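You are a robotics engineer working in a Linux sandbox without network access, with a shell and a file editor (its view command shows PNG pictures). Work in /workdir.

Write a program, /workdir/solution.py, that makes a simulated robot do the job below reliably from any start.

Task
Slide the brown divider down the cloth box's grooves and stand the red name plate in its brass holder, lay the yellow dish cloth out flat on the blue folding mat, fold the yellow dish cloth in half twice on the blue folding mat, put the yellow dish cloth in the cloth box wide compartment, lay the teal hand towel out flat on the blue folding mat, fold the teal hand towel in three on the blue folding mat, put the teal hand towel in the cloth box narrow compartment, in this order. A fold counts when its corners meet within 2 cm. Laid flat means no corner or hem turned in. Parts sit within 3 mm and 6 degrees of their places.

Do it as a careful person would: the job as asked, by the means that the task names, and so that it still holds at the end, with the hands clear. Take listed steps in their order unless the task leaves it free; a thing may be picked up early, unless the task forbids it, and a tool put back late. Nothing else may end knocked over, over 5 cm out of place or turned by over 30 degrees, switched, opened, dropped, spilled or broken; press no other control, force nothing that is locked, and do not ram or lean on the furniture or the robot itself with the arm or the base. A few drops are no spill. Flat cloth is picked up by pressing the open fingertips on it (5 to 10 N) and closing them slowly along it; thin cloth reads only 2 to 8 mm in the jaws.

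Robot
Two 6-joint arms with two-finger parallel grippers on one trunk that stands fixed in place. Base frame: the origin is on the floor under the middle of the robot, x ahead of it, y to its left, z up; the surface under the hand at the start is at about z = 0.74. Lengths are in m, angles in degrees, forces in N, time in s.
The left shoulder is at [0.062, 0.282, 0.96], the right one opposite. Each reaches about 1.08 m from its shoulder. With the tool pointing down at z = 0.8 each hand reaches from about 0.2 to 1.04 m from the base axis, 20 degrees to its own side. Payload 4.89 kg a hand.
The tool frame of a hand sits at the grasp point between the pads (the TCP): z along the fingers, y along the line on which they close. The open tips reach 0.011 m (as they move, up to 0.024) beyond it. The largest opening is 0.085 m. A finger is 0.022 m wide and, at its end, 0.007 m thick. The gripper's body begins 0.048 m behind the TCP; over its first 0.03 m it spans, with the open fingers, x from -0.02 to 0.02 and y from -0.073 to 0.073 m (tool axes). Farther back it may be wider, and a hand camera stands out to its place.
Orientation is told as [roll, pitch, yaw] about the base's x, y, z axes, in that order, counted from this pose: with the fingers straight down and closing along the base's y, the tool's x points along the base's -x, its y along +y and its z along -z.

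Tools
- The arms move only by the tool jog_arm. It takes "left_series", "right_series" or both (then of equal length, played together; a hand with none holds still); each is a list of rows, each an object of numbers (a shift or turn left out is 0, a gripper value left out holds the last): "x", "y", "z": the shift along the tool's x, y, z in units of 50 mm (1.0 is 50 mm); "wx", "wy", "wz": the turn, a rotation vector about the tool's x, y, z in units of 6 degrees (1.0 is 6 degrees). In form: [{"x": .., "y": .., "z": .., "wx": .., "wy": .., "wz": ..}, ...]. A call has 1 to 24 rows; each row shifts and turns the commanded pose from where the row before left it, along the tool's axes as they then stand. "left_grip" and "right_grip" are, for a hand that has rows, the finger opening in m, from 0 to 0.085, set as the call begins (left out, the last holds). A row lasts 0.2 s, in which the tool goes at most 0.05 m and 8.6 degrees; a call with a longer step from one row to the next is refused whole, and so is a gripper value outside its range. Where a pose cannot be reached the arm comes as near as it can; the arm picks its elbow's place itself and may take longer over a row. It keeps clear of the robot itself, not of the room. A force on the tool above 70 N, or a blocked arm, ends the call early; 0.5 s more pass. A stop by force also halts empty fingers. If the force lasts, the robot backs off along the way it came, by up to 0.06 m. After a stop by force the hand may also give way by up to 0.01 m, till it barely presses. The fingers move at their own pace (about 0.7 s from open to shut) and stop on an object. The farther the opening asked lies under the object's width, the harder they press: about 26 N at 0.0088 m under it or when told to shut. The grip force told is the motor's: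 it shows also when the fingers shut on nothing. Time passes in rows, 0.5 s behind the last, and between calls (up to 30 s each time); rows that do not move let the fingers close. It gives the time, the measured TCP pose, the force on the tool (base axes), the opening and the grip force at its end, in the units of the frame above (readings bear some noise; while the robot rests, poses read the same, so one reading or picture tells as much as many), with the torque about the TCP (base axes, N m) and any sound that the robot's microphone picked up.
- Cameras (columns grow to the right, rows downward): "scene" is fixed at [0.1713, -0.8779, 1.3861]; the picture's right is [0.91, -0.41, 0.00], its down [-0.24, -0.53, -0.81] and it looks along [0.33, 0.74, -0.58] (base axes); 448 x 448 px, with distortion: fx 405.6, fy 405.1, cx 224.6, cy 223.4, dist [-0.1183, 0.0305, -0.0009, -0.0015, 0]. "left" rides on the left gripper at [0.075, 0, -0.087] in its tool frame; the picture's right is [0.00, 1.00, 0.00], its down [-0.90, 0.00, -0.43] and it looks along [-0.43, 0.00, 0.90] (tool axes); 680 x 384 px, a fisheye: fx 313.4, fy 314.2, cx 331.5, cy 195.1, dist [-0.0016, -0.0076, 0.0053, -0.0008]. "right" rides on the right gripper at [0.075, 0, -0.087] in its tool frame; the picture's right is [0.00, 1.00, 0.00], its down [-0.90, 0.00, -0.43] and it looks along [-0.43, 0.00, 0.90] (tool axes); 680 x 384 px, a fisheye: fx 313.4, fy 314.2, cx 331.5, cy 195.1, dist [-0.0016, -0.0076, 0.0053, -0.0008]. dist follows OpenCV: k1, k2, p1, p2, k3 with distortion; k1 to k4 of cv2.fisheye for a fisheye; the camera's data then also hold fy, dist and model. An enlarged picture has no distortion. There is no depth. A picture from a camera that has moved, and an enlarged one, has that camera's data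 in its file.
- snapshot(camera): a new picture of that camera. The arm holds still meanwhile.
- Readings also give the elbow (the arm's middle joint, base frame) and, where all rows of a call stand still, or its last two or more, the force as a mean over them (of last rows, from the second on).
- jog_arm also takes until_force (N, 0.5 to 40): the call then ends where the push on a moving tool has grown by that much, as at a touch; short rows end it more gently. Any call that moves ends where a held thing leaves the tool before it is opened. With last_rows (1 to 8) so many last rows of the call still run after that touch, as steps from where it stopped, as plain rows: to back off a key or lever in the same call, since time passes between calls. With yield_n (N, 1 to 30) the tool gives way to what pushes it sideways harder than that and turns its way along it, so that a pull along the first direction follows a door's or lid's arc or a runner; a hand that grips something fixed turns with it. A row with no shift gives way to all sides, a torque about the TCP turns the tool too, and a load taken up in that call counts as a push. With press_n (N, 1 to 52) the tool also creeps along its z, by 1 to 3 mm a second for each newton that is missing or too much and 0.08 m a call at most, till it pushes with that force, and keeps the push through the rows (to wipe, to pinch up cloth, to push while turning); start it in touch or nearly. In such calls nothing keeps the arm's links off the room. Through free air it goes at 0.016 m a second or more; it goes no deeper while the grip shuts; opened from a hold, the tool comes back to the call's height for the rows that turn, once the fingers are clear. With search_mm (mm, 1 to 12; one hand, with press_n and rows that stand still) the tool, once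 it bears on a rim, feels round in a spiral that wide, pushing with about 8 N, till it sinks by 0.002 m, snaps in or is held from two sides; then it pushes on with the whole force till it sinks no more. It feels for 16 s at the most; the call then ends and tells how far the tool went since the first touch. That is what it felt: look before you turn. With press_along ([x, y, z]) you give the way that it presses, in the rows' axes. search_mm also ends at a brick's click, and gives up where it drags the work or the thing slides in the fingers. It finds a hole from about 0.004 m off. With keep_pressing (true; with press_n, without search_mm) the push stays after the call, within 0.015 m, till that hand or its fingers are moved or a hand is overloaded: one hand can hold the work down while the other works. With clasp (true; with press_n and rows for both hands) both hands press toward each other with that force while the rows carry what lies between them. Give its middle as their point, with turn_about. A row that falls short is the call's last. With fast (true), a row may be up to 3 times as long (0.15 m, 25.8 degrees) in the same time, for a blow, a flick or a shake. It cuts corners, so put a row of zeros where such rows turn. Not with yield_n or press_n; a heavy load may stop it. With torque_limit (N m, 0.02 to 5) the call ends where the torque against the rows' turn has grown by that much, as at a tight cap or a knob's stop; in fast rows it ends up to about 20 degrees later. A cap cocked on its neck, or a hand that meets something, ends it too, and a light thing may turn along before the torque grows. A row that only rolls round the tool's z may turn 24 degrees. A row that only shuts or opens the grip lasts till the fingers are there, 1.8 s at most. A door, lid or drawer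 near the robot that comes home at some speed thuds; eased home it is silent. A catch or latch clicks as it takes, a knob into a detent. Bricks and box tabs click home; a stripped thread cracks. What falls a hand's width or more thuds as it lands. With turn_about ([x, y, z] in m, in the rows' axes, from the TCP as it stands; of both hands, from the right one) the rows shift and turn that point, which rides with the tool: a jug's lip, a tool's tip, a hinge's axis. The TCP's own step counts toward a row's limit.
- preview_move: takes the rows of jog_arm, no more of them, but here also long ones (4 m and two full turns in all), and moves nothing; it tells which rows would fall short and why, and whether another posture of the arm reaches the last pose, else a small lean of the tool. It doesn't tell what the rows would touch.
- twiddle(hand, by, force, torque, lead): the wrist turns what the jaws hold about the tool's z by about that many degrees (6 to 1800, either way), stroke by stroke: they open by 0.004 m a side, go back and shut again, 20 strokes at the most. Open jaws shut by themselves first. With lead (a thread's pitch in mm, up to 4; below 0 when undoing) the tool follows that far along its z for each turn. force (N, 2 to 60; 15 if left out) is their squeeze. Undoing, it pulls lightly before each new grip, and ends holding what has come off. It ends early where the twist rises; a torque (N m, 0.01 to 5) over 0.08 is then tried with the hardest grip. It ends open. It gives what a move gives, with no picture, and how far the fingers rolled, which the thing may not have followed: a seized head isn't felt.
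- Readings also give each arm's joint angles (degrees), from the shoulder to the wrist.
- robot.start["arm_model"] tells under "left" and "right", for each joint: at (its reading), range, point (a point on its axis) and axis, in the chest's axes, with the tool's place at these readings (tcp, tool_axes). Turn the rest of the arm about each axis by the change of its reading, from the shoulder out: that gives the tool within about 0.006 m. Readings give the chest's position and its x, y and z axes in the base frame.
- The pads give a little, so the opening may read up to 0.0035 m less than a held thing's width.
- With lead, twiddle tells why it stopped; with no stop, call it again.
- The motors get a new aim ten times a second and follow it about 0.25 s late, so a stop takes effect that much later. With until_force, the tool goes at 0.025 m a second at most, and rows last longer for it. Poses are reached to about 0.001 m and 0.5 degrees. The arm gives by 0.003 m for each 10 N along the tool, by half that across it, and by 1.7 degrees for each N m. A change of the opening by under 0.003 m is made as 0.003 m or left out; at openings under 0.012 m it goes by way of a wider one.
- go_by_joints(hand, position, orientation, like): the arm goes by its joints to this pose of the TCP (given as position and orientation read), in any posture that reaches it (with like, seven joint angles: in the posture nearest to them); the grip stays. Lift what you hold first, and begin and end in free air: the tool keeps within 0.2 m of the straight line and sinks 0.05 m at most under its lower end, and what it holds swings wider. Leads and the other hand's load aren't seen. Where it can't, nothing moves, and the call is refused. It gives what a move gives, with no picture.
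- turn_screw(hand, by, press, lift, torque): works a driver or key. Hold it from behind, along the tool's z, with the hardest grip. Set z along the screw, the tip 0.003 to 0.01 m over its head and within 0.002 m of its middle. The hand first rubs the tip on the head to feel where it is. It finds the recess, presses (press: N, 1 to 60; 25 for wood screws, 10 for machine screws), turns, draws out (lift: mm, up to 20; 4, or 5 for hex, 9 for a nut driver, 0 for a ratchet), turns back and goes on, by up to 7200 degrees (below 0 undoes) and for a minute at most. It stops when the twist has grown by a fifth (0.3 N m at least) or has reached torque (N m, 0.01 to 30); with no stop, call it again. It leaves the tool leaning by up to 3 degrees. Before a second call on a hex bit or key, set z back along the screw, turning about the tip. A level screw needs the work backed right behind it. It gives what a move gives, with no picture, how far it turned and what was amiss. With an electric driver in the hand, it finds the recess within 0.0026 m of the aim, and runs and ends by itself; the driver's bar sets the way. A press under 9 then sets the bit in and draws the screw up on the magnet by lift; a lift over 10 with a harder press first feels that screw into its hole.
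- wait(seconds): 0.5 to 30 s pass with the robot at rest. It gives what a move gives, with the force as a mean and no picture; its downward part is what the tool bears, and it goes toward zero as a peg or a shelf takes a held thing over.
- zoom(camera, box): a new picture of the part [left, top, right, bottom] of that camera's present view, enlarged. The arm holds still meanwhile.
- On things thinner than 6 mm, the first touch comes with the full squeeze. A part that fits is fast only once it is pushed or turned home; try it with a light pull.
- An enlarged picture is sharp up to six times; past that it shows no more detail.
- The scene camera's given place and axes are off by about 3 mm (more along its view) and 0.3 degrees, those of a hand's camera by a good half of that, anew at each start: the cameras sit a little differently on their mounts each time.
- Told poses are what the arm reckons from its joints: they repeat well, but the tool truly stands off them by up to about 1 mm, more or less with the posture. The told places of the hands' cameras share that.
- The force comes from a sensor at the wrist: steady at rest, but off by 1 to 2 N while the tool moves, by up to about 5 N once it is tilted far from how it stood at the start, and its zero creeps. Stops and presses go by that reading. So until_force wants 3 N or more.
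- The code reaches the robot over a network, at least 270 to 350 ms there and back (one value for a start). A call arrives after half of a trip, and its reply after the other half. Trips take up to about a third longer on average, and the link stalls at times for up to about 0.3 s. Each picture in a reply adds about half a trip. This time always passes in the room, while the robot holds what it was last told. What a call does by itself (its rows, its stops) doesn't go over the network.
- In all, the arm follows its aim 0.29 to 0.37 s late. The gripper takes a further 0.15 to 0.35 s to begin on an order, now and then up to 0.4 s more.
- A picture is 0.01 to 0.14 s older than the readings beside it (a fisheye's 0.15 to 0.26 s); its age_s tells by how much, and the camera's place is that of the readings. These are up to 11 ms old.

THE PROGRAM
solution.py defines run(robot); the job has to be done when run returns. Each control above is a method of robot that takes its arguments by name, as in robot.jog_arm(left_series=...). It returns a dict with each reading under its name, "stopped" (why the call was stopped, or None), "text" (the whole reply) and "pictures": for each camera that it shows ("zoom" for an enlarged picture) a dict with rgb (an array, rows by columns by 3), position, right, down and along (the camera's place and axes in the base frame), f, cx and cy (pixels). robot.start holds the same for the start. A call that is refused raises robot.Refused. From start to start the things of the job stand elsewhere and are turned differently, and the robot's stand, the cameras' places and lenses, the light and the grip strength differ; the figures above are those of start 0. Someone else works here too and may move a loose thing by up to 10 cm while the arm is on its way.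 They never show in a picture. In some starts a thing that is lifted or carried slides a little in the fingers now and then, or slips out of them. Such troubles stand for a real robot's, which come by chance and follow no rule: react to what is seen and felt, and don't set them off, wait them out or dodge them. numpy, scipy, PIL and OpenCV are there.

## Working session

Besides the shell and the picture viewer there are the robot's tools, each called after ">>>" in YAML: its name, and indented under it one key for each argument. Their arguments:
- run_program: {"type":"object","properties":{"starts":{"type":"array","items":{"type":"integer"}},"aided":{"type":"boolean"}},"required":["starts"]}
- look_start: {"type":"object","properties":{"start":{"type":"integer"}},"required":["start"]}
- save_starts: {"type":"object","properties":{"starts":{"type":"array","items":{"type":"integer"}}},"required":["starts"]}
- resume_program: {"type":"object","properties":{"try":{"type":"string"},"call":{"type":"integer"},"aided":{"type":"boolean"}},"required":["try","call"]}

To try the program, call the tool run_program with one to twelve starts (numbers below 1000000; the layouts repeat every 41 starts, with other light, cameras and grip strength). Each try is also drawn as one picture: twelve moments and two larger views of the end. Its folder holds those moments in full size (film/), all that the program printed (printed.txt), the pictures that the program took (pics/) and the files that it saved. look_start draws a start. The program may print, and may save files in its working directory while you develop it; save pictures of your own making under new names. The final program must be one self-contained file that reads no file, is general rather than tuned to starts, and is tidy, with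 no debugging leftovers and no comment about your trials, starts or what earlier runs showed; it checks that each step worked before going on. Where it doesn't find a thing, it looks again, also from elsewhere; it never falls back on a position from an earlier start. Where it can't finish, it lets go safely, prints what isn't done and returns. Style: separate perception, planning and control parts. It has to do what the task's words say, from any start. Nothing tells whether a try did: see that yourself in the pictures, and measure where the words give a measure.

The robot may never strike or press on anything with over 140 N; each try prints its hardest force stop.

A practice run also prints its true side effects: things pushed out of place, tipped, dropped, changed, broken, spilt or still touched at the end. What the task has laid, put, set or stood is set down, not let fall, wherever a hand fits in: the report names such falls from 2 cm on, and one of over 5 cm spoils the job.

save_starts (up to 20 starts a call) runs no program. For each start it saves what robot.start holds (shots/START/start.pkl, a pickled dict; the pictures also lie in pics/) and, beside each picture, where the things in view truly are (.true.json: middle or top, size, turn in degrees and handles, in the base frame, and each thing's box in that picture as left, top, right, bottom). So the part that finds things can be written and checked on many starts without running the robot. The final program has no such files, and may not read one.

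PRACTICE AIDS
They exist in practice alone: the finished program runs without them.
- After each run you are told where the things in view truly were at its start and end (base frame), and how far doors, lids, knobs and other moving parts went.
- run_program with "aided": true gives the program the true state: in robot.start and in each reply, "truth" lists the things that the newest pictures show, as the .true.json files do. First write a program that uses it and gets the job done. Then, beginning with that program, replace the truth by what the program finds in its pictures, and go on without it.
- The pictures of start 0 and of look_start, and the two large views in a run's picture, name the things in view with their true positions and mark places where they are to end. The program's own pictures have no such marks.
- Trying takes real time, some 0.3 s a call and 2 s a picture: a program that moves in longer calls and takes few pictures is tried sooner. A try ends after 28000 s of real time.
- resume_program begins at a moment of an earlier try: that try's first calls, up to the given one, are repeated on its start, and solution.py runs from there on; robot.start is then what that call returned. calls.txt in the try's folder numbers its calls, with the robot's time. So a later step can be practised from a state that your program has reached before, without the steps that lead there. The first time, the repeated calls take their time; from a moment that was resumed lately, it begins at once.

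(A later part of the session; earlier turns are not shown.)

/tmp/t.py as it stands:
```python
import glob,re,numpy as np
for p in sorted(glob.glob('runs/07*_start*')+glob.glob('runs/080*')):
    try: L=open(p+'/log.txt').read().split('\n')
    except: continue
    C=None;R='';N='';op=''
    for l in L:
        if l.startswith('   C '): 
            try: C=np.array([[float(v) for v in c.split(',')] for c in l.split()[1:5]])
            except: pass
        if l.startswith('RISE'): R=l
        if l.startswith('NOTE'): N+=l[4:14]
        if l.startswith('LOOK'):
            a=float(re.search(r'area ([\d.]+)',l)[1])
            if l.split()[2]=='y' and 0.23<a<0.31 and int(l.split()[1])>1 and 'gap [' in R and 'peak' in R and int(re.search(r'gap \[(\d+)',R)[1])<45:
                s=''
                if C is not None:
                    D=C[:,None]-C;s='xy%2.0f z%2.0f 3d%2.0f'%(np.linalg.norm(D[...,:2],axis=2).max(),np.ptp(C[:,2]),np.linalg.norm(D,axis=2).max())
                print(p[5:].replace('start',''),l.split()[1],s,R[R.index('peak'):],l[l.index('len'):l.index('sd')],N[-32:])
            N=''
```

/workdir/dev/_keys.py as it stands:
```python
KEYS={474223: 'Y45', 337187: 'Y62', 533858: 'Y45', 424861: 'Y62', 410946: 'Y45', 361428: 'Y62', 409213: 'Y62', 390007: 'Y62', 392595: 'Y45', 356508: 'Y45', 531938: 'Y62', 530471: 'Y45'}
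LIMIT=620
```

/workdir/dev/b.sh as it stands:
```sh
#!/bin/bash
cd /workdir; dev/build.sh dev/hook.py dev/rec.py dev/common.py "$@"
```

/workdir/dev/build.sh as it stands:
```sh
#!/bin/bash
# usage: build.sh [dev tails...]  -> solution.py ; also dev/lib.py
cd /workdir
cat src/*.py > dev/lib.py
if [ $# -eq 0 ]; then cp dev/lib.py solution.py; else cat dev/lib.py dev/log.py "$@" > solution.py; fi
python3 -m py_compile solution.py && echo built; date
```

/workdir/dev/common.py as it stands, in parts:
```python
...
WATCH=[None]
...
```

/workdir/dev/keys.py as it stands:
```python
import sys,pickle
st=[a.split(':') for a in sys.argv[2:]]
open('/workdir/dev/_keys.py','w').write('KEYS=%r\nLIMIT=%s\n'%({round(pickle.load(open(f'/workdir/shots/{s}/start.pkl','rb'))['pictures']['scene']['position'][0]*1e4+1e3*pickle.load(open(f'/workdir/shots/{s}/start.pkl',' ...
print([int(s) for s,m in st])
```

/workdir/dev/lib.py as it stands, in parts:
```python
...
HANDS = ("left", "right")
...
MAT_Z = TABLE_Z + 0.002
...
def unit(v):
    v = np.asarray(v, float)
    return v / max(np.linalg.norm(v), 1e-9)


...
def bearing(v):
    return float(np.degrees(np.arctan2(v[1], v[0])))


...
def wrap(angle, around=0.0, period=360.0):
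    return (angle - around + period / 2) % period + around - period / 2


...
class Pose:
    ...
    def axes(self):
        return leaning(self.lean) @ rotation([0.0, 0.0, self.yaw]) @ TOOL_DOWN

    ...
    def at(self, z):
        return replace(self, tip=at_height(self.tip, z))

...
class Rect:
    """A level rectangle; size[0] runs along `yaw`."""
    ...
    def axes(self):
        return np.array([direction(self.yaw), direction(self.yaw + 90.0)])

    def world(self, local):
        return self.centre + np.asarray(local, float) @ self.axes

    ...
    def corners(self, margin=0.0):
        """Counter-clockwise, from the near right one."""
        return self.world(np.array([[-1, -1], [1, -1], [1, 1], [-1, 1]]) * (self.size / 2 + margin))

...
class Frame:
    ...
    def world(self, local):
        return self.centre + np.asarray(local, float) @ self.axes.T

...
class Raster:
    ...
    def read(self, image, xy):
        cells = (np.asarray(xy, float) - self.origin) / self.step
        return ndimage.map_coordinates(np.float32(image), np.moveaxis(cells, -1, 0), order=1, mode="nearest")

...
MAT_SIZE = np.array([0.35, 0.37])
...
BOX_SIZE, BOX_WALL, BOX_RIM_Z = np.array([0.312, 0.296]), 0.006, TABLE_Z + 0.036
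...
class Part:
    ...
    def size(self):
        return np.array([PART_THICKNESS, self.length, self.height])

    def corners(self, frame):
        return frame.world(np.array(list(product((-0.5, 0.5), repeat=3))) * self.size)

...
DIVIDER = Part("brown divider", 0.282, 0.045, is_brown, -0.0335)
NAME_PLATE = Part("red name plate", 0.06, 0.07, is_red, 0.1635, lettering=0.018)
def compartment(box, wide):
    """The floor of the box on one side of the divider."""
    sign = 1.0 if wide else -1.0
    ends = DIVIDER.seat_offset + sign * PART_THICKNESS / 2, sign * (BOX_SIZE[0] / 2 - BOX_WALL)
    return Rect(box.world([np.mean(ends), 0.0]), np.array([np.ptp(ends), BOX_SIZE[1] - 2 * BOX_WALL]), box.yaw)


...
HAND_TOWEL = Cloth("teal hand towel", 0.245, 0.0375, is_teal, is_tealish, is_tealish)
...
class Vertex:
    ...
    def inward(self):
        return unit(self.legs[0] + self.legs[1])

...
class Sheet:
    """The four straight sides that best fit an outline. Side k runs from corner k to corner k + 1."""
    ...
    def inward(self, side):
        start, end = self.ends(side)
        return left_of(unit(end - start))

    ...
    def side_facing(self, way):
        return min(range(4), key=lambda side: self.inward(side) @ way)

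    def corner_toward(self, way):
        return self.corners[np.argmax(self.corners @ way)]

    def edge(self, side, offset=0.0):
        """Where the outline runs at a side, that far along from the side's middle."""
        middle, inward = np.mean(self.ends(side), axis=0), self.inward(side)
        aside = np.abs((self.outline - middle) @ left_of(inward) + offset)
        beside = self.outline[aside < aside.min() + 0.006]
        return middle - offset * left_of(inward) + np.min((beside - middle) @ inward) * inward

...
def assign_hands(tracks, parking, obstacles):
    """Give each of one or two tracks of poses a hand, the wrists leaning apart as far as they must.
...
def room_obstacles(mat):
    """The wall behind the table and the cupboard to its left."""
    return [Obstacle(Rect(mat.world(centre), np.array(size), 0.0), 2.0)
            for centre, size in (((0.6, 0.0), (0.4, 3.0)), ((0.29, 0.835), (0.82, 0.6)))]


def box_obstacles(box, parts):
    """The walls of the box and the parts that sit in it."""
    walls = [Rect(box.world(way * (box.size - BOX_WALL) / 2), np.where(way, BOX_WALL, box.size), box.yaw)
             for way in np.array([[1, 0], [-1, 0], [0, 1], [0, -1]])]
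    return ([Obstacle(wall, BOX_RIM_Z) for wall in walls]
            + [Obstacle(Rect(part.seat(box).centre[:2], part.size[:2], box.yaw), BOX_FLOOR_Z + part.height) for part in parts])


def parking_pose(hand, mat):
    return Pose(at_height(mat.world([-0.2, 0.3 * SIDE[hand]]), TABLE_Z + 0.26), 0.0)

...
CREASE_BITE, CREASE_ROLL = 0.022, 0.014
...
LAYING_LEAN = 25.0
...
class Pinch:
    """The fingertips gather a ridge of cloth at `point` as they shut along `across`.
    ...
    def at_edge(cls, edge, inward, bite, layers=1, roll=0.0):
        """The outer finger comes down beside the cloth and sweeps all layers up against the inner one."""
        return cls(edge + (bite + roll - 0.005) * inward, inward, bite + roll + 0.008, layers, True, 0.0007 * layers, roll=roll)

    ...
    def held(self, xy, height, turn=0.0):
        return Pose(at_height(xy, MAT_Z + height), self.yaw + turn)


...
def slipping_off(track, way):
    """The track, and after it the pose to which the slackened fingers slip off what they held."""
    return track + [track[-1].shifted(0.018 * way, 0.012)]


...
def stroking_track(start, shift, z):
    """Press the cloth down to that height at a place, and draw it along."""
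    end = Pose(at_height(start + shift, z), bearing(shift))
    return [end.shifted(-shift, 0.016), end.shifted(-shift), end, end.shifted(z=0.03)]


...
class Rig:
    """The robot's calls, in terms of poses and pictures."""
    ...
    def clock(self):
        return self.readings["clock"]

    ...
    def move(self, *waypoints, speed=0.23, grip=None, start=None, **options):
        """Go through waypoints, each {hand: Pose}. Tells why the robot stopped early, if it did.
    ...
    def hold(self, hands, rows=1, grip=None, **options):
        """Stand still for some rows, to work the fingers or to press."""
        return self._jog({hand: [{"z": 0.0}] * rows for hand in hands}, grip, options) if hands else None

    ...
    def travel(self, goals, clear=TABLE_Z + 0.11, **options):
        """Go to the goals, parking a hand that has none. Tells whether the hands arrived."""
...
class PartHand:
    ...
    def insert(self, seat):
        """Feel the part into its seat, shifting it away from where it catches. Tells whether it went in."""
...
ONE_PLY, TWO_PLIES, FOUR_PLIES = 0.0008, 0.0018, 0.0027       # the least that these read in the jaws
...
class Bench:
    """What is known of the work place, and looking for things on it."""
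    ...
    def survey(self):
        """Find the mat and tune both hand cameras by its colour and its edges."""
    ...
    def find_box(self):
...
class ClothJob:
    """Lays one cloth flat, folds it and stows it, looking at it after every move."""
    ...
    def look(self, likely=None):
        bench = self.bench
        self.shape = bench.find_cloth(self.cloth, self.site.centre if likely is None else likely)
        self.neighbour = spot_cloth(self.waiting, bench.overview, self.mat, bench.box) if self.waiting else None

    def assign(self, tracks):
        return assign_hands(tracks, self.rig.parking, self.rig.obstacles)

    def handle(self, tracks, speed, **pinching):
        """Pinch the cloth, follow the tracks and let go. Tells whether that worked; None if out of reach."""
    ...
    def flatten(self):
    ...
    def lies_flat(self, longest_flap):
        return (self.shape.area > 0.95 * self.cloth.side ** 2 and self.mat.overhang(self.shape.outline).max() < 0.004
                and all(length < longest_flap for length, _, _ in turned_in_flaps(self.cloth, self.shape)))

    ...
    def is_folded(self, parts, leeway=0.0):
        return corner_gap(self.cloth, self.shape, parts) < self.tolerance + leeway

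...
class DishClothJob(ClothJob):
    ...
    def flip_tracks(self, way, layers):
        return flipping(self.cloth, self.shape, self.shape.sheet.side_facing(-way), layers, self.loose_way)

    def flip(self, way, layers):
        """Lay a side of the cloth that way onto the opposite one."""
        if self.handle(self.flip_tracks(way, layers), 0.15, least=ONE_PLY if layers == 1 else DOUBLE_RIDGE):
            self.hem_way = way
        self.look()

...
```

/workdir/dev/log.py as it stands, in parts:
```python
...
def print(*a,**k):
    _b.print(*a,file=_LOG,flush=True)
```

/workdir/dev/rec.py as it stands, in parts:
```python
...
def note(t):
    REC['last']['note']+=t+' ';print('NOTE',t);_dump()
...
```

```bash
cd /workdir; grep -h "^LOOK\|^RISE" runs/080_start102/log.txt | sed -n 9,20p; grep -h "^LOOK\|^RISE" runs/079_start5/log.txt | tail -4;  grep -h "^LOOK\|^RISE" runs/075_start*/log.txt | tail -4; sed -i "s/and 'gap \[' in R and 'peak' in R and int(re.search(r'gap ..(.d+)',R)\[1\])<45/and max(map(float,re.search(r'sd \\\\[(.*?)\\\\]',l)[1].split()))<11/; s/R\[R.index('peak'):\]/R[5:]/" /tmp/t.py; python3 /tmp/t.py | sed 's/\. /,/g' | cut -c1-190
```

```text
RISE [7, 3, 7, 2] peak [7, 3, 8, 1] gap [284, 290, 379]
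LOOK 4 y call 219 area 1.006 len [287. 282. 286. 284.] cd [ 7. -1.  9.  2.] sd [1. 2. 0. 3.] None
RISE [13, 0, 11, 7] peak [16, 2, 14, 9] gap [22, 293, 99]
LOOK 5 y call 244 area 0.498 len [288. 144. 285. 138.] cd [3. 2. 9. 8.] sd [1. 3. 5. 1.] None
RISE [9, 7, 8, 11] peak [17, 15, 16, 20] gap [205, 9, 205]
LOOK 6 y call 270 area 0.243 len [140. 145. 139. 137.] cd [1. 3. 5. 4.] sd [1. 1. 2. 1.] None
RISE [5, 7, 10, 9] peak [13, 16, 20, 20] gap [198, 18, 198]
LOOK 7 y call 285 area 0.245 len [143. 143. 136. 143.] cd [5. 2. 4. 9.] sd [1. 1. 1. 3.] None
RISE [4, 9, 11, 11] peak [11, 16, 18, 18] gap [198, 20, 198]
LOOK 8 y call 300 area 0.249 len [146. 143. 135. 147.] cd [ 9.  2.  4. 10.] sd [0. 1. 1. 4.] None
RISE [14, 10, 2, -3] peak [21, 16, 7, 3] gap [214, 221, 309]
LOOK 9 y call 326 area 0.581 len [253. 140. 240. 249.] cd [ 8.  7. -6.  5.] sd [5. 3. 2. 2.] None
RISE [6, 9, 7, 22] peak [15, 18, 15, 33] gap [198, 33, 198]
LOOK 13 y call 312 area 0.242 len [146. 143. 127. 150.] cd [17.  2.  3.  6.] sd [2. 0. 4. 7.] ([[0.534, 0.15, 0.781], [0.536, 0.128, 0.748], [0.524, 0.152, 0.748], [0.524, 0.147, 0.745]], 0.26, 0.781)
RISE [6, 7, 5, 21] peak [18, 18, 16, 34] gap [197, 34, 197]
LOOK 14 y call 328 area 0.240 len [144. 143. 127. 149.] cd [17.  2.  3.  6.] sd [3. 1. 4. 6.] ([[0.535, 0.151, 0.781], [0.535, 0.134, 0.748], [0.524, 0.152, 0.748], [0.524, 0.147, 0.745]], 0.26, 0.781)
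RISE [3, 3, 10, 0] gap [65, 251, 23]
LOOK 16 t call 501 area 0.374 len [ 93. 246.  90. 248.] cd [ 4. -0.  2.  4.] sd [2. 0. 3. 1.] ([[0.618, -0.201, 0.762], [0.533, -0.205, 0.75], [0.536, -0.449, 0.747], [0.628, -0.443, 0.755]], 0.38, 0.762)
RISE [1, 10, 7, 1] gap [92, 249, 11]
LOOK 17 t call 515 area 0.315 len [ 77. 245.  76. 247.] cd [ 1. -1.  1.  2.] sd [1. 0. 1. 1.] ([[0.6, -0.201, 0.762], [0.532, -0.205, 0.747], [0.536, -0.449, 0.747], [0.606, -0.444, 0.763]], 0.34, 0.763)
072_0 4 xy22 z18 3d22  len [141,142,147,146.] cd [1,1,3,5.]   FLIP l5.9/r10,l4.1/r2.2
072_0 5 xy30 z16 3d30  len [134,148,149,136.] cd [ 1, 3,10, 2.]   STOW r7.8
072_22 4 xy 8 z17 3d17  len [141,143,143,141.] cd [5,2,5,4.]   FLIP l4.8 l2.4
072_22 5 xy 6 z16 3d16  len [141,142,141,138.] cd [2,5,4,1.]   STOW r5.6
072_58 4 xy10 z10 3d12  len [140,141,143,142.] cd [5,2,4,2.]   FLIP l6.0 l2.3
072_58 5 xy 7 z13 3d14  len [139,141,145,138.] cd [1,5,2,4.]   STOW r6.5
073_17 4 xy24 z17 3d27  len [146,139,134,143.] cd [6,2,6,5.]   FLIP r7.3 r2.3
073_17 5 xy18 z14 3d23  len [136,134,150,135.] cd [ 4, 5, 6,10.]   STOW r6.8
073_3 5 xy38 z24 3d39  len [146,153,134,143.] cd [ 2, 4,11, 7.]   FLIP r4.5 r2.5
073_3 6 xy29 z18 3d30  len [141,146,151,138.] cd [ 5, 3,15, 2.]   STOW r5.3
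073_41 7 xy 9 z21 3d21  len [144,145,143,141.] cd [1,2,5,7.]   FLIP l6.5 l2.3
073_41 8 xy 4 z16 3d16  len [140,142,142,138.] cd [3,1,3,3.]   STOW r6.0
073_48 6 xy34 z27 3d43  len [131,134,144,146.] cd [5,6,1,4.]   FLIP l5.3 l3.4
073_7 9 xy13 z17 3d19  len [146,144,137,135.] cd [ 1, 5, 2,-0.]   FLIP l4.0 l2.4
073_7 10 xy26 z12 3d29  len [142,146,144,133.] cd [2,5,3,0.]   STOW r4.5
073_9 6 xy15 z17 3d17  len [137,145,141,139.] cd [5,4,4,7.]   FLIP l7.7 l2.4
073_9 7 xy14 z16 3d18  len [132,140,142,136.] cd [1,4,3,7.]   STOW r5.6
074_17 4 xy22 z 7 3d22  len [139,143,146,138.] cd [4,3,3,8.]   FLIP l3.6 l2.3
074_17 5 xy18 z 8 3d18  len [136,145,145,133.] cd [4,2,8,6.]   STOW r6.5
074_3 6 xy19 z19 3d26  len [141,141,138,138.] cd [2,2,3,8.]   FLIP l3.6 l2.5
074_48 5 xy18 z17 3d21  len [137,143,141,153.] cd [6,4,6,5.]   FLIP l5.3 l2.3
074_48 6 xy16 z17 3d22  len [142,139,160,139.] cd [3,6,4,6.]   STOW r6.1
074_63 4 xy 6 z16 3d17  len [142,143,140,145.] cd [3,2,4,2.]   FLIP l4.8 l2.4
074_63 5 xy 7 z12 3d14  len [137,139,146,139.] cd [3,4,3,5.]   STOW r6.4
075_23 23 xy188 z17 3d189 [0, -13, 16, 13] gap [184, 156, 184] len [153,176,220, 90.] cd [8,8,3,4.]   CLEAR r4.8
075_30 16 xy24 z22 3d32 [0, 11, 6, -3] gap [204, 29, 204] len [129,138,141,145.] cd [ 3, 4, 4,14.]   FLIP l2.7 l3.2
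075_31 19 xy12 z21 3d23 [7, 7, 7, 11] gap [202, 16, 202] len [140,140,141,146.] cd [8,1,3,4.]   FLIP l6.1 l2.5
075_31 20 xy13 z22 3d23 [7, 8, 11, 5] gap [203, 8, 203] len [139,141,143,139.] cd [2,3,4,2.]   STOW r7.2
075_33 8 xy28 z26 3d38 [0, 6, 7, 10] gap [202, 26, 202] len [138,143,129,139.] cd [5,1,3,4.]   LOOSE FLIP l3.9 l2.7
075_33 9 xy14 z19 3d23 [12, 12, 8, 6] gap [205, 16, 205] len [137,137,143,137.] cd [2,5,4,4.]   STOW r8.2
075_35 18 xy195 z 6 3d195 [2, 8, 9, -7] gap [215, 132, 215] len [130,152,208,142.] cd [ 1, 3,-0, 9.]   FLIP l11.2 l2.0
075_36 8 xy10 z28 3d28 [-1, 2, 8, 11] gap [201, 25, 201] len [141,142,130,141.] cd [8,1,1,2.]   FLIP l4.0 l2.4
075_37 5 xy16 z12 3d20 [6, 11, 11, 5] gap [200, 17, 200] len [139,141,140,144.] cd [9,2,4,2.]   FLIP l4.8 l2.4
075_37 17 xy10 z 6 3d10 [2, 9, 12, 10] gap [199, 12, 199] len [141,142,136,144.] cd [5,1,1,4.]   FLIP l6.0 l3.2
075_38 14 xy 8 z15 3d16 [11, 7, 4, 8] gap [197, 11, 197] len [141,143,143,145.] cd [6,2,4,2.]   FLIP l6.9 l2.8
075_38 15 xy 8 z16 3d18 [9, 7, 7, 9] gap [204, 20, 204] len [138,140,152,139.] cd [-0, 3, 2, 5.]   STOW r6.0
075_39 16 xy10 z11 3d12 [2, 8, 8, 5] gap [198, 9, 198] len [141,143,141,143.] cd [2,2,4,4.]   FLIP l6.8 l2.4
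075_39 17 xy 7 z10 3d10 [7, 10, 6, 24] gap [207, 15, 207] len [136,140,146,137.] cd [2,2,5,3.]   STOW r5.6
075_40 8 xy 7 z 7 3d 7 [8, 4, 10, 3] gap [202, 10, 202] len [140,140,140,140.] cd [5,1,2,3.]   FLIP l6.7 l2.2
075_40 9 xy 8 z 7 3d 9 [8, 11, 4, 10] gap [204, 25, 204] len [138,138,151,140.] cd [ 3, 3, 2,12.]   LOOSE STOW r6.3
076_17 4 xy218 z39 3d218 [-4, -4, 0, 26] peak [18, 7, 20, 48] gap [176, 272, 176] len [ 92,278,147,158.] cd [8,3,9,4.]   UNFOLD r2.9 r0.8
076_19 8 xy21 z16 3d21 [12, 15, 1, 5] peak [24, 23, 9, 16] gap [198, 16, 198] len [134,143,144,145.] cd [ 5,-0, 7, 3.]   FLIP l6.0 l2.4
076_3 4 xy 9 z30 3d31 [-1, 8, 10, 19] peak [9, 17, 20, 27] gap [200, 31, 200] len [141,141,135,143.] cd [5,0,1,9.]   FLIP l6.4 l2.5
076_33 7 xy21 z18 3d21 [8, 3, 9, 2] peak [21, 15, 22, 15] gap [207, 12, 207] len [136,144,142,136.] cd [6,0,3,5.]   FLIP l3.1 l4.3
076_35 5 xy46 z 9 3d46 [1, 16, 7, 0] peak [11, 27, 18, 12] gap [215, 34, 215] len [130,141,159,146.] cd [4,3,6,6.]   FLIP l3.1 l1.7
076_36 7 xy45 z11 3d45 [16, 3, 5, 1] peak [27, 13, 18, 13] gap [205, 13, 205] len [137,145,148,139.] cd [-1, 2, 3, 4.]   FLIP l3.6 l1.6
076_37 5 xy 9 z13 3d15 [9, 9, 10, 3] peak [18, 18, 19, 12] gap [202, 19, 202] len [139,140,142,147.] cd [9,0,2,2.]   FLIP l4.8 l2.8
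076_39 5 xy 7 z15 3d17 [11, 4, 5, 10] peak [21, 12, 13, 18] gap [200, 11, 200] len [143,144,139,141.] cd [4,3,4,2.]   FLIP l6.0 l2.4
076_39 6 xy11 z14 3d18 [7, 5, 9, 11] peak [14, 12, 18, 18] gap [204, 12, 204] len [138,139,146,139.] cd [1,2,3,6.]   STOW r6.8
076_6 5 xy51 z 7 3d51 [0, 9, 6, 0] peak [15, 21, 21, 15] gap [227, 41, 227] len [122,137,163,142.] cd [1,3,7,8.]   FLIP l3.2 l2.3
077_17 4 xy22 z27 3d33 [7, 1, 7, 7] peak [15, 13, 17, 18] gap [200, 36, 200] len [142,138,141,140.] cd [ 9,-1,10, 3.]   FLIP r8.8 r2.9
077_22 5 xy55 z17 3d56 [14, 9, 6, -5] peak [25, 21, 18, 51] gap [190, 63, 190] len [148,145,173,136.] cd [5,5,4,1.]   UNFOLD r0.0 !PINCH
077_35 4 xy11 z21 3d23 [5, 19, 10, 5] peak [14, 28, 21, 15] gap [204, 11, 204] len [138,139,143,142.] cd [ 4,-0, 4, 2.]   FLIP l6.1 l2.4
077_35 5 xy13 z20 3d23 [10, 16, 8, 9] peak [21, 27, 19, 20] gap [206, 25, 206] len [142,137,137,142.] cd [1,3,7,1.]   TOP s l3.1
077_36 11 xy17 z28 3d29 [6, -4, 12, 3] peak [16, 9, 25, 15] gap [195, 18, 195] len [134,146,139,145.] cd [2,1,4,6.]   FLIP r6.4 r2.0
077_36 12 xy19 z21 3d24 [5, -7, 4, 5] peak [19, 9, 19, 21] gap [197, 26, 197] len [129,150,142,143.] cd [4,1,0,9.]   TOP s r2.8
077_37 6 xy 7 z 6 3d 9 [2, 9, 12, 3] peak [12, 18, 21, 12] gap [199, 9, 199] len [141,142,138,143.] cd [3,2,3,2.]   FLIP l4.8 l2.4
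077_37 7 xy 6 z 7 3d 9 [13, 13, 1, 1] peak [22, 22, 10, 10] gap [206, 10, 206] len [137,138,146,138.] cd [3,4,3,2.]   STOW r6.0
077_39 5 xy 7 z13 3d13 [11, 6, 4, 6] peak [19, 13, 12, 15] gap [198, 12, 198] len [139,142,142,148.] cd [5,2,4,3.]   FLIP l6.5 l2.4
077_39 6 xy 8 z13 3d15 [9, 7, 5, 11] peak [16, 12, 13, 16] gap [203, 14, 203] len [139,140,148,138.] cd [0,3,1,7.]   STOW r6.0
077_48 5 xy12 z13 3d18 [10, 3, 16, 9] peak [20, 12, 25, 18] gap [198, 29, 198] len [140,143,128,142.] cd [ 3, 4,-0, 5.]   FLIP l6.5 l2.3
077_48 10 xy 6 z15 3d15 [7, 6, 7, 7] peak [15, 15, 15, 16] gap [199, 10, 199] len [141,142,139,147.] cd [5,2,3,2.]   FLIP l6.1 l2.3
077_48 11 xy 4 z13 3d13 [7, 7, 6, 9] peak [15, 16, 18, 18] gap [206, 13, 206] len [137,141,143,139.] cd [1,3,2,5.]   STOW r6.8
077_58 4 xy 6 z13 3d14 [2, 6, 9, 7] peak [11, 15, 18, 16] gap [201, 9, 201] len [140,141,138,141.] cd [0,3,1,3.]   FLIP l6.8 l2.3
077_58 5 xy 6 z16 3d17 [10, 10, 7, 2] peak [20, 19, 16, 11] gap [206, 11, 206] len [137,139,144,137.] cd [ 3, 3,-1, 3.]   STOW r4.7
077_63 4 xy 7 z13 3d14 [3, 8, 9, 3] peak [12, 17, 18, 12] gap [198, 10, 198] len [140,143,143,144.] cd [5,2,4,2.]   FLIP l6.4 l2.4
077_63 5 xy 7 z16 3d18 [10, 10, 5, 1] peak [18, 18, 16, 9] gap [205, 10, 205] len [137,141,147,138.] cd [2,4,5,5.]   STOW r6.4
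078_3 2 xy14 z14 3d18 [-1, 8, 11, 13] peak [7, 18, 21, 24] gap [200, 31, 200] len [148,141,126,143.] cd [8,2,0,1.]   TOP s l5.9
079_1 9 xy21 z26 3d32 [3, 9, 15, 7] peak [12, 18, 24, 16] gap [202, 17, 202] len [139,140,133,145.] cd [3,4,1,5.]   FLIP l6.4 l2.4
079_1 10 xy28 z23 3d35 [6, 7, 13, 1] peak [19, 19, 25, 12] gap [203, 12, 203] len [137,139,143,145.] cd [2,4,4,6.]   TOP s l4.0
079_1 11 xy39 z16 3d42 [10, 4, 7, 6] peak [21, 16, 18, 17] gap [196, 12, 196] len [145,141,144,145.] cd [4,6,1,6.]   TOP s l5.1
079_12 4 xy 6 z15 3d15 [3, 6, 8, 6] peak [13, 15, 19, 16] gap [201, 7, 201] len [140,142,141,139.] cd [1,2,3,2.]   FLIP l6.3 l2.3
079_15 7 xy10 z11 3d14 [6, 7, 7, 3] peak [15, 15, 16, 12] gap [199, 14, 199] len [139,142,145,149.] cd [5,1,4,3.]   FLIP l6.7 l4.5
079_15 14 xy18 z29 3d32 [2, 5, 13, 14] peak [12, 16, 24, 28] gap [202, 28, 202] len [144,142,128,140.] cd [6,1,2,8.]   FLIP l9.6 l6.7
079_15 15 xy10 z16 3d17 [2, 4, 13, 3] peak [12, 15, 25, 15] gap [199, 25, 199] len [143,142,130,145.] cd [8,1,2,2.]   TOP s l2.6
079_16 5 xy 6 z10 3d10 [1, 8, 7, 4] peak [10, 15, 15, 11] gap [196, 10, 196] len [141,144,141,144.] cd [5,2,4,2.]   FLIP l6.7 l2.4
079_16 10 xy 9 z20 3d20 [3, 6, 6, 13] peak [12, 15, 15, 23] gap [199, 7, 199] len [140,143,139,142.] cd [2,2,1,3.]   FLIP l6.5 l2.4
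079_16 11 xy 9 z20 3d20 [3, 7, 7, 13] peak [12, 16, 17, 22] gap [199, 9, 199] len [139,143,137,142.] cd [2,2,2,3.]   TOP s l10.3
079_16 12 xy 8 z38 3d38 [3, 7, 9, 24] peak [13, 17, 18, 35] gap [198, 23, 198] len [141,143,131,144.] cd [7,1,3,5.]   TOP s l3.2
079_17 4 xy 6 z12 3d12 [4, 7, 9, 5] peak [13, 16, 18, 14] gap [200, 8, 200] len [141,141,140,144.] cd [4,3,3,3.]   FLIP l4.7 l2.9
079_2 7 xy 9 z16 3d17 [3, 8, 10, 11] peak [14, 19, 21, 21] gap [200, 11, 200] len [138,141,140,146.] cd [5,1,3,3.]   FLIP l6.8 l4.3
079_2 8 xy 8 z14 3d15 [5, 8, 8, 9] peak [15, 18, 18, 19] gap [197, 14, 197] len [138,144,139,149.] cd [4,2,3,4.]   TOP s l2.3
079_20 7 xy 4 z12 3d13 [2, 6, 9, 3] peak [10, 13, 17, 12] gap [200, 8, 200] len [141,144,139,141.] cd [2,2,4,4.]   FLIP l5.6 l2.4
079_20 12 xy 9 z14 3d15 [3, 7, 7, 5] peak [12, 15, 16, 14] gap [199, 9, 199] len [139,143,139,142.] cd [3,2,3,5.]   FLIP l6.4 l2.4
079_35 4 xy 4 z 8 3d 8 [1, 9, 7, 6] peak [9, 16, 14, 15] gap [199, 8, 199] len [140,142,141,145.] cd [4,2,3,4.]   FLIP l6.1 l2.4
079_35 12 xy20 z36 3d41 [9, 8, 7, 25] peak [16, 13, 13, 34] gap [199, 21, 199] len [145,143,137,142.] cd [ 6, 2, 3,11.]   FLIP l6.5 l3.1
079_35 13 xy11 z29 3d31 [1, 7, 13, 13] peak [13, 16, 25, 27] gap [201, 17, 201] len [143,140,134,142.] cd [4,1,2,6.]   TOP s l4.4
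079_35 14 xy11 z20 3d21 [-4, 4, 8, 8] peak [6, 16, 21, 21] gap [198, 24, 198] len [130,143,133,143.] cd [0,1,3,1.]   TOP s l2.7
079_5 12 xy29 z36 3d42 [5, 6, 6, 21] peak [16, 18, 18, 36] gap [198, 28, 198] len [142,142,131,144.] cd [14, 2, 4, 4.]   FLIP l7.9 l4.8
079_5 13 xy27 z36 3d40 [6, 9, 7, 22] peak [15, 18, 15, 33] gap [198, 33, 198] len [146,143,127,150.] cd [17, 2, 3, 6.]   TOP s l3.6
079_5 14 xy21 z36 3d38 [6, 7, 5, 21] peak [18, 18, 16, 34] gap [197, 34, 197] len [144,143,127,149.] cd [17, 2, 3, 6.]   TOP s l3.1
079_8 9 xy17 z11 3d20 [9, 5, 2, 8] peak [19, 15, 12, 17] gap [201, 15, 201] len [137,146,140,141.] cd [5,4,5,6.]   FLIP l6.1 l2.7
080_100 5  [3, 24, 3, 6] peak [14, 36, 13, 18] gap [204, 16, 204] len [135,139,134,144.] cd [4,6,1,4.]   FLIP l8.8 l2.4
080_100 14  [5, 7, 3, 3] peak [15, 15, 12, 12] gap [198, 17, 198] len [140,142,139,142.] cd [2,2,7,0.]   FLIP l10.4 l2.8
080_101 7  [4, 2, 6, 1] peak [16, 12, 18, 14] gap [201, 9, 201] len [140,141,144,139.] cd [1,2,4,3.]   FLIP l6.3 l1.5
080_101 23  [3, 6, -2, 18] peak [15, 16, 11, 30] gap [206, 24, 206] len [137,135,142,141.] cd [ 1, 3,12, 3.]   FLIP l6.3 l3.7
080_101 24  [4, 9, 0, 20] peak [16, 19, 11, 32] gap [208, 26, 208] len [138,135,136,141.] cd [ 2, 2,13, 4.]   TOP s l6.7
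080_101 25  [4, 7, 0, 20] peak [16, 18, 11, 33] gap [207, 27, 207] len [142,136,130,143.] cd [ 4, 3,13, 5.]   TOP s l6.3
080_102 6  [9, 7, 8, 11] peak [17, 15, 16, 20] gap [205, 9, 205] len [140,145,139,137.] cd [1,3,5,4.]   FLIP l9.2 l2.2
080_102 7  [5, 7, 10, 9] peak [13, 16, 20, 20] gap [198, 18, 198] len [143,143,136,143.] cd [5,2,4,9.]   TOP s l3.3
080_102 8  [4, 9, 11, 11] peak [11, 16, 18, 18] gap [198, 20, 198] len [146,143,135,147.] cd [ 9, 2, 4,10.]   TOP s l3.0
080_102 17  [13, 3, 4, 9] peak [21, 9, 12, 17] gap [202, 8, 202] len [143,143,138,140.] cd [4,2,3,3.]   FLIP l9.6 l3.3
080_102 18  [7, 6, 9, 7] peak [15, 15, 18, 16] gap [201, 8, 201] len [140,138,141,140.] cd [2,4,3,4.]   foldOK STOW r4.8
080_103 9  [12, 4, 4, 9] peak [22, 13, 12, 19] gap [199, 9, 199] len [140,142,143,143.] cd [4,2,4,1.]   FLIP l6.8 l2.4
080_103 10  [7, 4, 6, 7] peak [15, 12, 14, 15] gap [205, 20, 205] len [137,141,152,142.] cd [0,4,1,8.]   foldOK STOW r7.6
080_104 4  [4, 7, 7, 6] peak [12, 15, 15, 15] gap [198, 10, 198] len [143,143,141,145.] cd [5,3,3,3.]   FLIP l6.4 l2.5
080_104 5  [9, 10, 5, 0] peak [18, 19, 15, 9] gap [208, 18, 208] len [136,139,151,140.] cd [3,3,4,5.]   foldOK STOW r6.4
080_106 22  [6, 6, 3, 7] peak [15, 15, 13, 17] gap [202, 12, 202] len [143,142,136,139.] cd [6,1,3,4.]   FLIP l8.2 l2.3
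080_106 23  [7, 6, 6, 12] peak [18, 16, 16, 46] gap [207, 23, 207] len [136,135,151,138.] cd [ 2, 3, 3,12.]   foldOK STOW r3.9
080_107 5  [-1, 8, 7, -1] peak [14, 21, 21, 13] gap [205, 19, 205] len [138,138,132,147.] cd [1,3,3,4.]   FLIP l4.8 l3.6
080_107 16  [6, 7, 7, 6] peak [15, 16, 17, 16] gap [198, 8, 198] len [138,142,140,144.] cd [3,3,3,3.]   FLIP l8.8 l2.7
080_107 17  [9, 12, 6, 11] peak [18, 21, 15, 38] gap [208, 22, 208] len [136,136,153,140.] cd [ 3, 3, 2,10.]   foldOK STOW r6.0
080_108 5  [4, 6, 4, 7] peak [13, 16, 13, 18] gap [200, 8, 200] len [138,141,144,143.] cd [1,2,3,4.]   FLIP l4.7 l2.8
080_108 6  [15, 7, 8, 2] peak [22, 12, 15, 9] gap [207, 17, 207] len [136,141,150,137.] cd [6,3,3,4.]   foldOK STOW r6.8
080_109 13  [4, 6, 3, 10] peak [15, 18, 15, 24] gap [204, 12, 204] len [137,145,136,139.] cd [4,4,1,4.]   FLIP l9.5 l2.5
080_109 14  [6, 6, 3, 2] peak [9, 18, 16, 15] gap [201, 15, 201] len [140,144,135,140.] cd [0,3,1,3.]   TOP s l2.5
080_109 15  [13, 8, 7, 12] peak [22, 17, 15, 19] gap [207, 16, 207] len [136,143,146,138.] cd [3,4,8,1.]   foldOK STOW r6.4
080_110 9  [15, 6, 5, 6] peak [25, 16, 14, 16] gap [198, 8, 198] len [138,142,143,146.] cd [3,2,2,3.]   FLIP l7.2 l2.4
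080_110 10  [7, 6, 4, 10] peak [15, 13, 12, 18] gap [204, 14, 204] len [138,142,148,139.] cd [1,2,2,7.]   foldOK STOW r6.8
080_111 21  [0, 4, 4, 18] peak [14, 17, 16, 28] gap [199, 42, 199] len [121,142,137,142.] cd [1,4,4,2.]   FLIP l4.5 l3.5
```

```bash
cd /workdir; cat > dev/exp9.py <<'EOF'

def turning_in(sheet, side, space, roll):
    pinch = Pinch.at_edge(sheet.edge(side), sheet.inward(side), CREASE_BITE, 4, roll)
    wall, way = space.size[1] / 2, -space.axes[1]
    turn = wrap(bearing(way) - bearing(pinch.across))
    track = pinch.poses + [pinch.held(pinch.point + x * pinch.across, z) for x, z in ((0.01, 0.06), (0.06, 0.15))]
    places = ((wall + 0.05, 0.15), (wall + 0.02, 0.135), (wall - 0.02, 0.115), (wall - 0.06, 0.07), (-0.05, 0.035), (-0.078, 0.013))
    track += [pinch.held(space.world([0.0, y]), z, turn) for y, z in places]
    return [slipping_off(track[:-1] + [replace(track[-1], lean=LAYING_LEAN * way)], way)]
def brush(J):
    sheet=J.shape.sheet;c=sheet.corner_toward(J.loose_way);w=unit(c-sheet.centre)
    path=J.assign([stroking_track(c-0.105*w,0.088*w,MAT_Z+0.0095)])
    if not path: return
    hov,st,end,off=path;rig=J.rig
    if rig.travel(hov,grip=0.0):
        rig.move(st,end,{h:p.at(MAT_Z+0.004) for h,p in end.items()},speed=0.04)
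        rig.hold(list(end),rows=5)
        rig.move(off,speed=0.04)
EOF
cat > dev/exp9r.py <<'EOF'
ClothJob.lies_smooth=lambda s:s.lies_flat(0.012 if s.rig.clock()<220 else 0.02)
@guarded
def run(robot):
    global PATIENCE
    PATIENCE=300
    rig=Rig(robot);bench=Bench(rig);bench.survey()
    d=robot.start['pictures']['scene'];k=d['position'][0]*1e4+1e3*d['f']
    mode=KEYS[min(KEYS,key=lambda q:abs(q-k))]
    bench.find_box();J=DishClothJob(bench,HAND_TOWEL);WATCH[0]=J.cloth.name;J.tolerance=0.02
    J.look(J.mat.world([0.08,0.25]))
    try: J.flatten()
    except StepFailed:
        if J.shape.area<0.93*0.284**2: return
    ahead,left=J.site.axes;way=left if J.assign(J.flip_tracks(left,1)) else -left
    J.hem_way,J.loose_way=way,way-ahead
    J.flip(way,1)
    if not J.is_folded((1,2),0.03): return
    J.flip(-ahead,2)
    if not J.is_folded((2,2),0.03): return
    note('BRUSH');brush(J);J.look()
    space=compartment(bench.box,True);sh=J.shape.sheet;note('TURN'+mode)
    _b.print(J.handle(turning_in(sh,sh.side_facing(-J.hem_way),space,int(mode)/1000),0.1,least=FOUR_PLIES))
    J.look(space.centre)
EOF
dev/build.sh; cat > /tmp/r.py <<'EOF'
import sys;sys.path.insert(0,'/workdir/dev')
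from lib import *
exec(open('/workdir/dev/exp9.py').read())
for mx,my in product((.52,.67),(.02,-.13)):
    m=Rect(np.array([mx,my]),MAT_SIZE,0.);b=Rect(m.world([.0075,-.35]),BOX_SIZE,0.);ob=room_obstacles(m)+box_obstacles(b,[DIVIDER,NAME_PLATE]);pk={h:parking_pose(h,m) for h in HANDS}
    c=Rect(m.world([-.07,.07]),np.array([.142,.142]),3.).corners();sh=Sheet(np.concatenate([np.linspace(p,q,70) for p,q in zip(c,np.roll(c,-1,0))]))
    p=assign_hands(turning_in(sh,sh.side_facing(np.array([1.,0])),compartment(b,True),.02),pk,ob);print(mx,my,p and [(h,round(q.yaw)) for w in (p[0],p[-1]) for h,q in w.items()])
EOF
python3 /tmp/r.py; python3 dev/keys.py 0 3:14 17:22 35:14 58:22 63:30 22:14 48:22 39:30 37:14 16:22 12:30 0:22; dev/b.sh dev/_keys.py dev/exp9.py dev/exp9r.py; cat dev/common.py | head -70
```

```text
built
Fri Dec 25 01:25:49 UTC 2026
0.52 0.02 [('right', -87), ('right', 0)]
0.52 -0.13 [('right', -87), ('right', 0)]
0.67 0.02 [('right', -87), ('right', 0)]
0.67 -0.13 [('right', -87), ('right', 0)]
[3, 17, 35, 58, 63, 22, 48, 39, 37, 16, 12, 0]
built
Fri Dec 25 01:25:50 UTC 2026
def lab(robot,mx,my,cloth,fitted=()):
    rig=Rig(robot);b=Bench(rig)
    b.mat=Rect(np.array([mx,my]),MAT_SIZE,0.0)
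    b.box=Rect(b.mat.world([0.0075,-0.35]),BOX_SIZE,0.0)
    rig.obstacles=room_obstacles(b.mat)+box_obstacles(b.box,[DIVIDER,NAME_PLATE]);b.fitted=[DIVIDER,NAME_PLATE]
    rig.parking={h:parking_pose(h,b.mat) for h in HANDS}
    for h in HANDS: rig.cast[h]=colour_cast(rig.snapshot(h),b.mat)
    J=(DishClothJob if cloth is DISH_CLOTH else HandTowelJob)(b);J.tolerance=0.02
    return J
def tipshot(rig,h,r=0.045):
    t=rig.pose(h).tip
    keep(rig.close_up(h,t+r*np.array([[1,1,0],[1,-1,0],[-1,1,0],[-1,-1,0],[0,0,1]])).data)
def spread(J,tag=''):
    c=np.array(truth(J.rig,J.cloth.name)['own_corners'])*1000
    s=Sheet(J.shape.outline)
    _b.print(tag,np.int32((c-c.mean(0)).round()).tolist(),'max %.0f'%max(distance(a,b) for a in c for b in c),'len',np.int32((s.lengths*1000).round()).tolist())
WATCH=[None]
_c3=Rig._call
def _c4(self,control,**a):
    r=_c3(self,control,**a)
    t=WATCH[0] and control=='jog_arm' and truth(self,WATCH[0])
    if t: print('   C',' '.join('%d,%d,%d'%(round(c[0]*1000),round(c[1]*1000),round(c[2]*1000-742)) for c in t['own_corners']))
    return r
Rig._call=_c4
_fin=ClothJob.finish
def _fin2(self):
    WATCH[0]=self.cloth.name
    try: _fin(self)
    except StepFailed as e:
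        _b.print('FAILED',e)
        if self.bench.box.overhang(self.shape.centre)>0: raise
```

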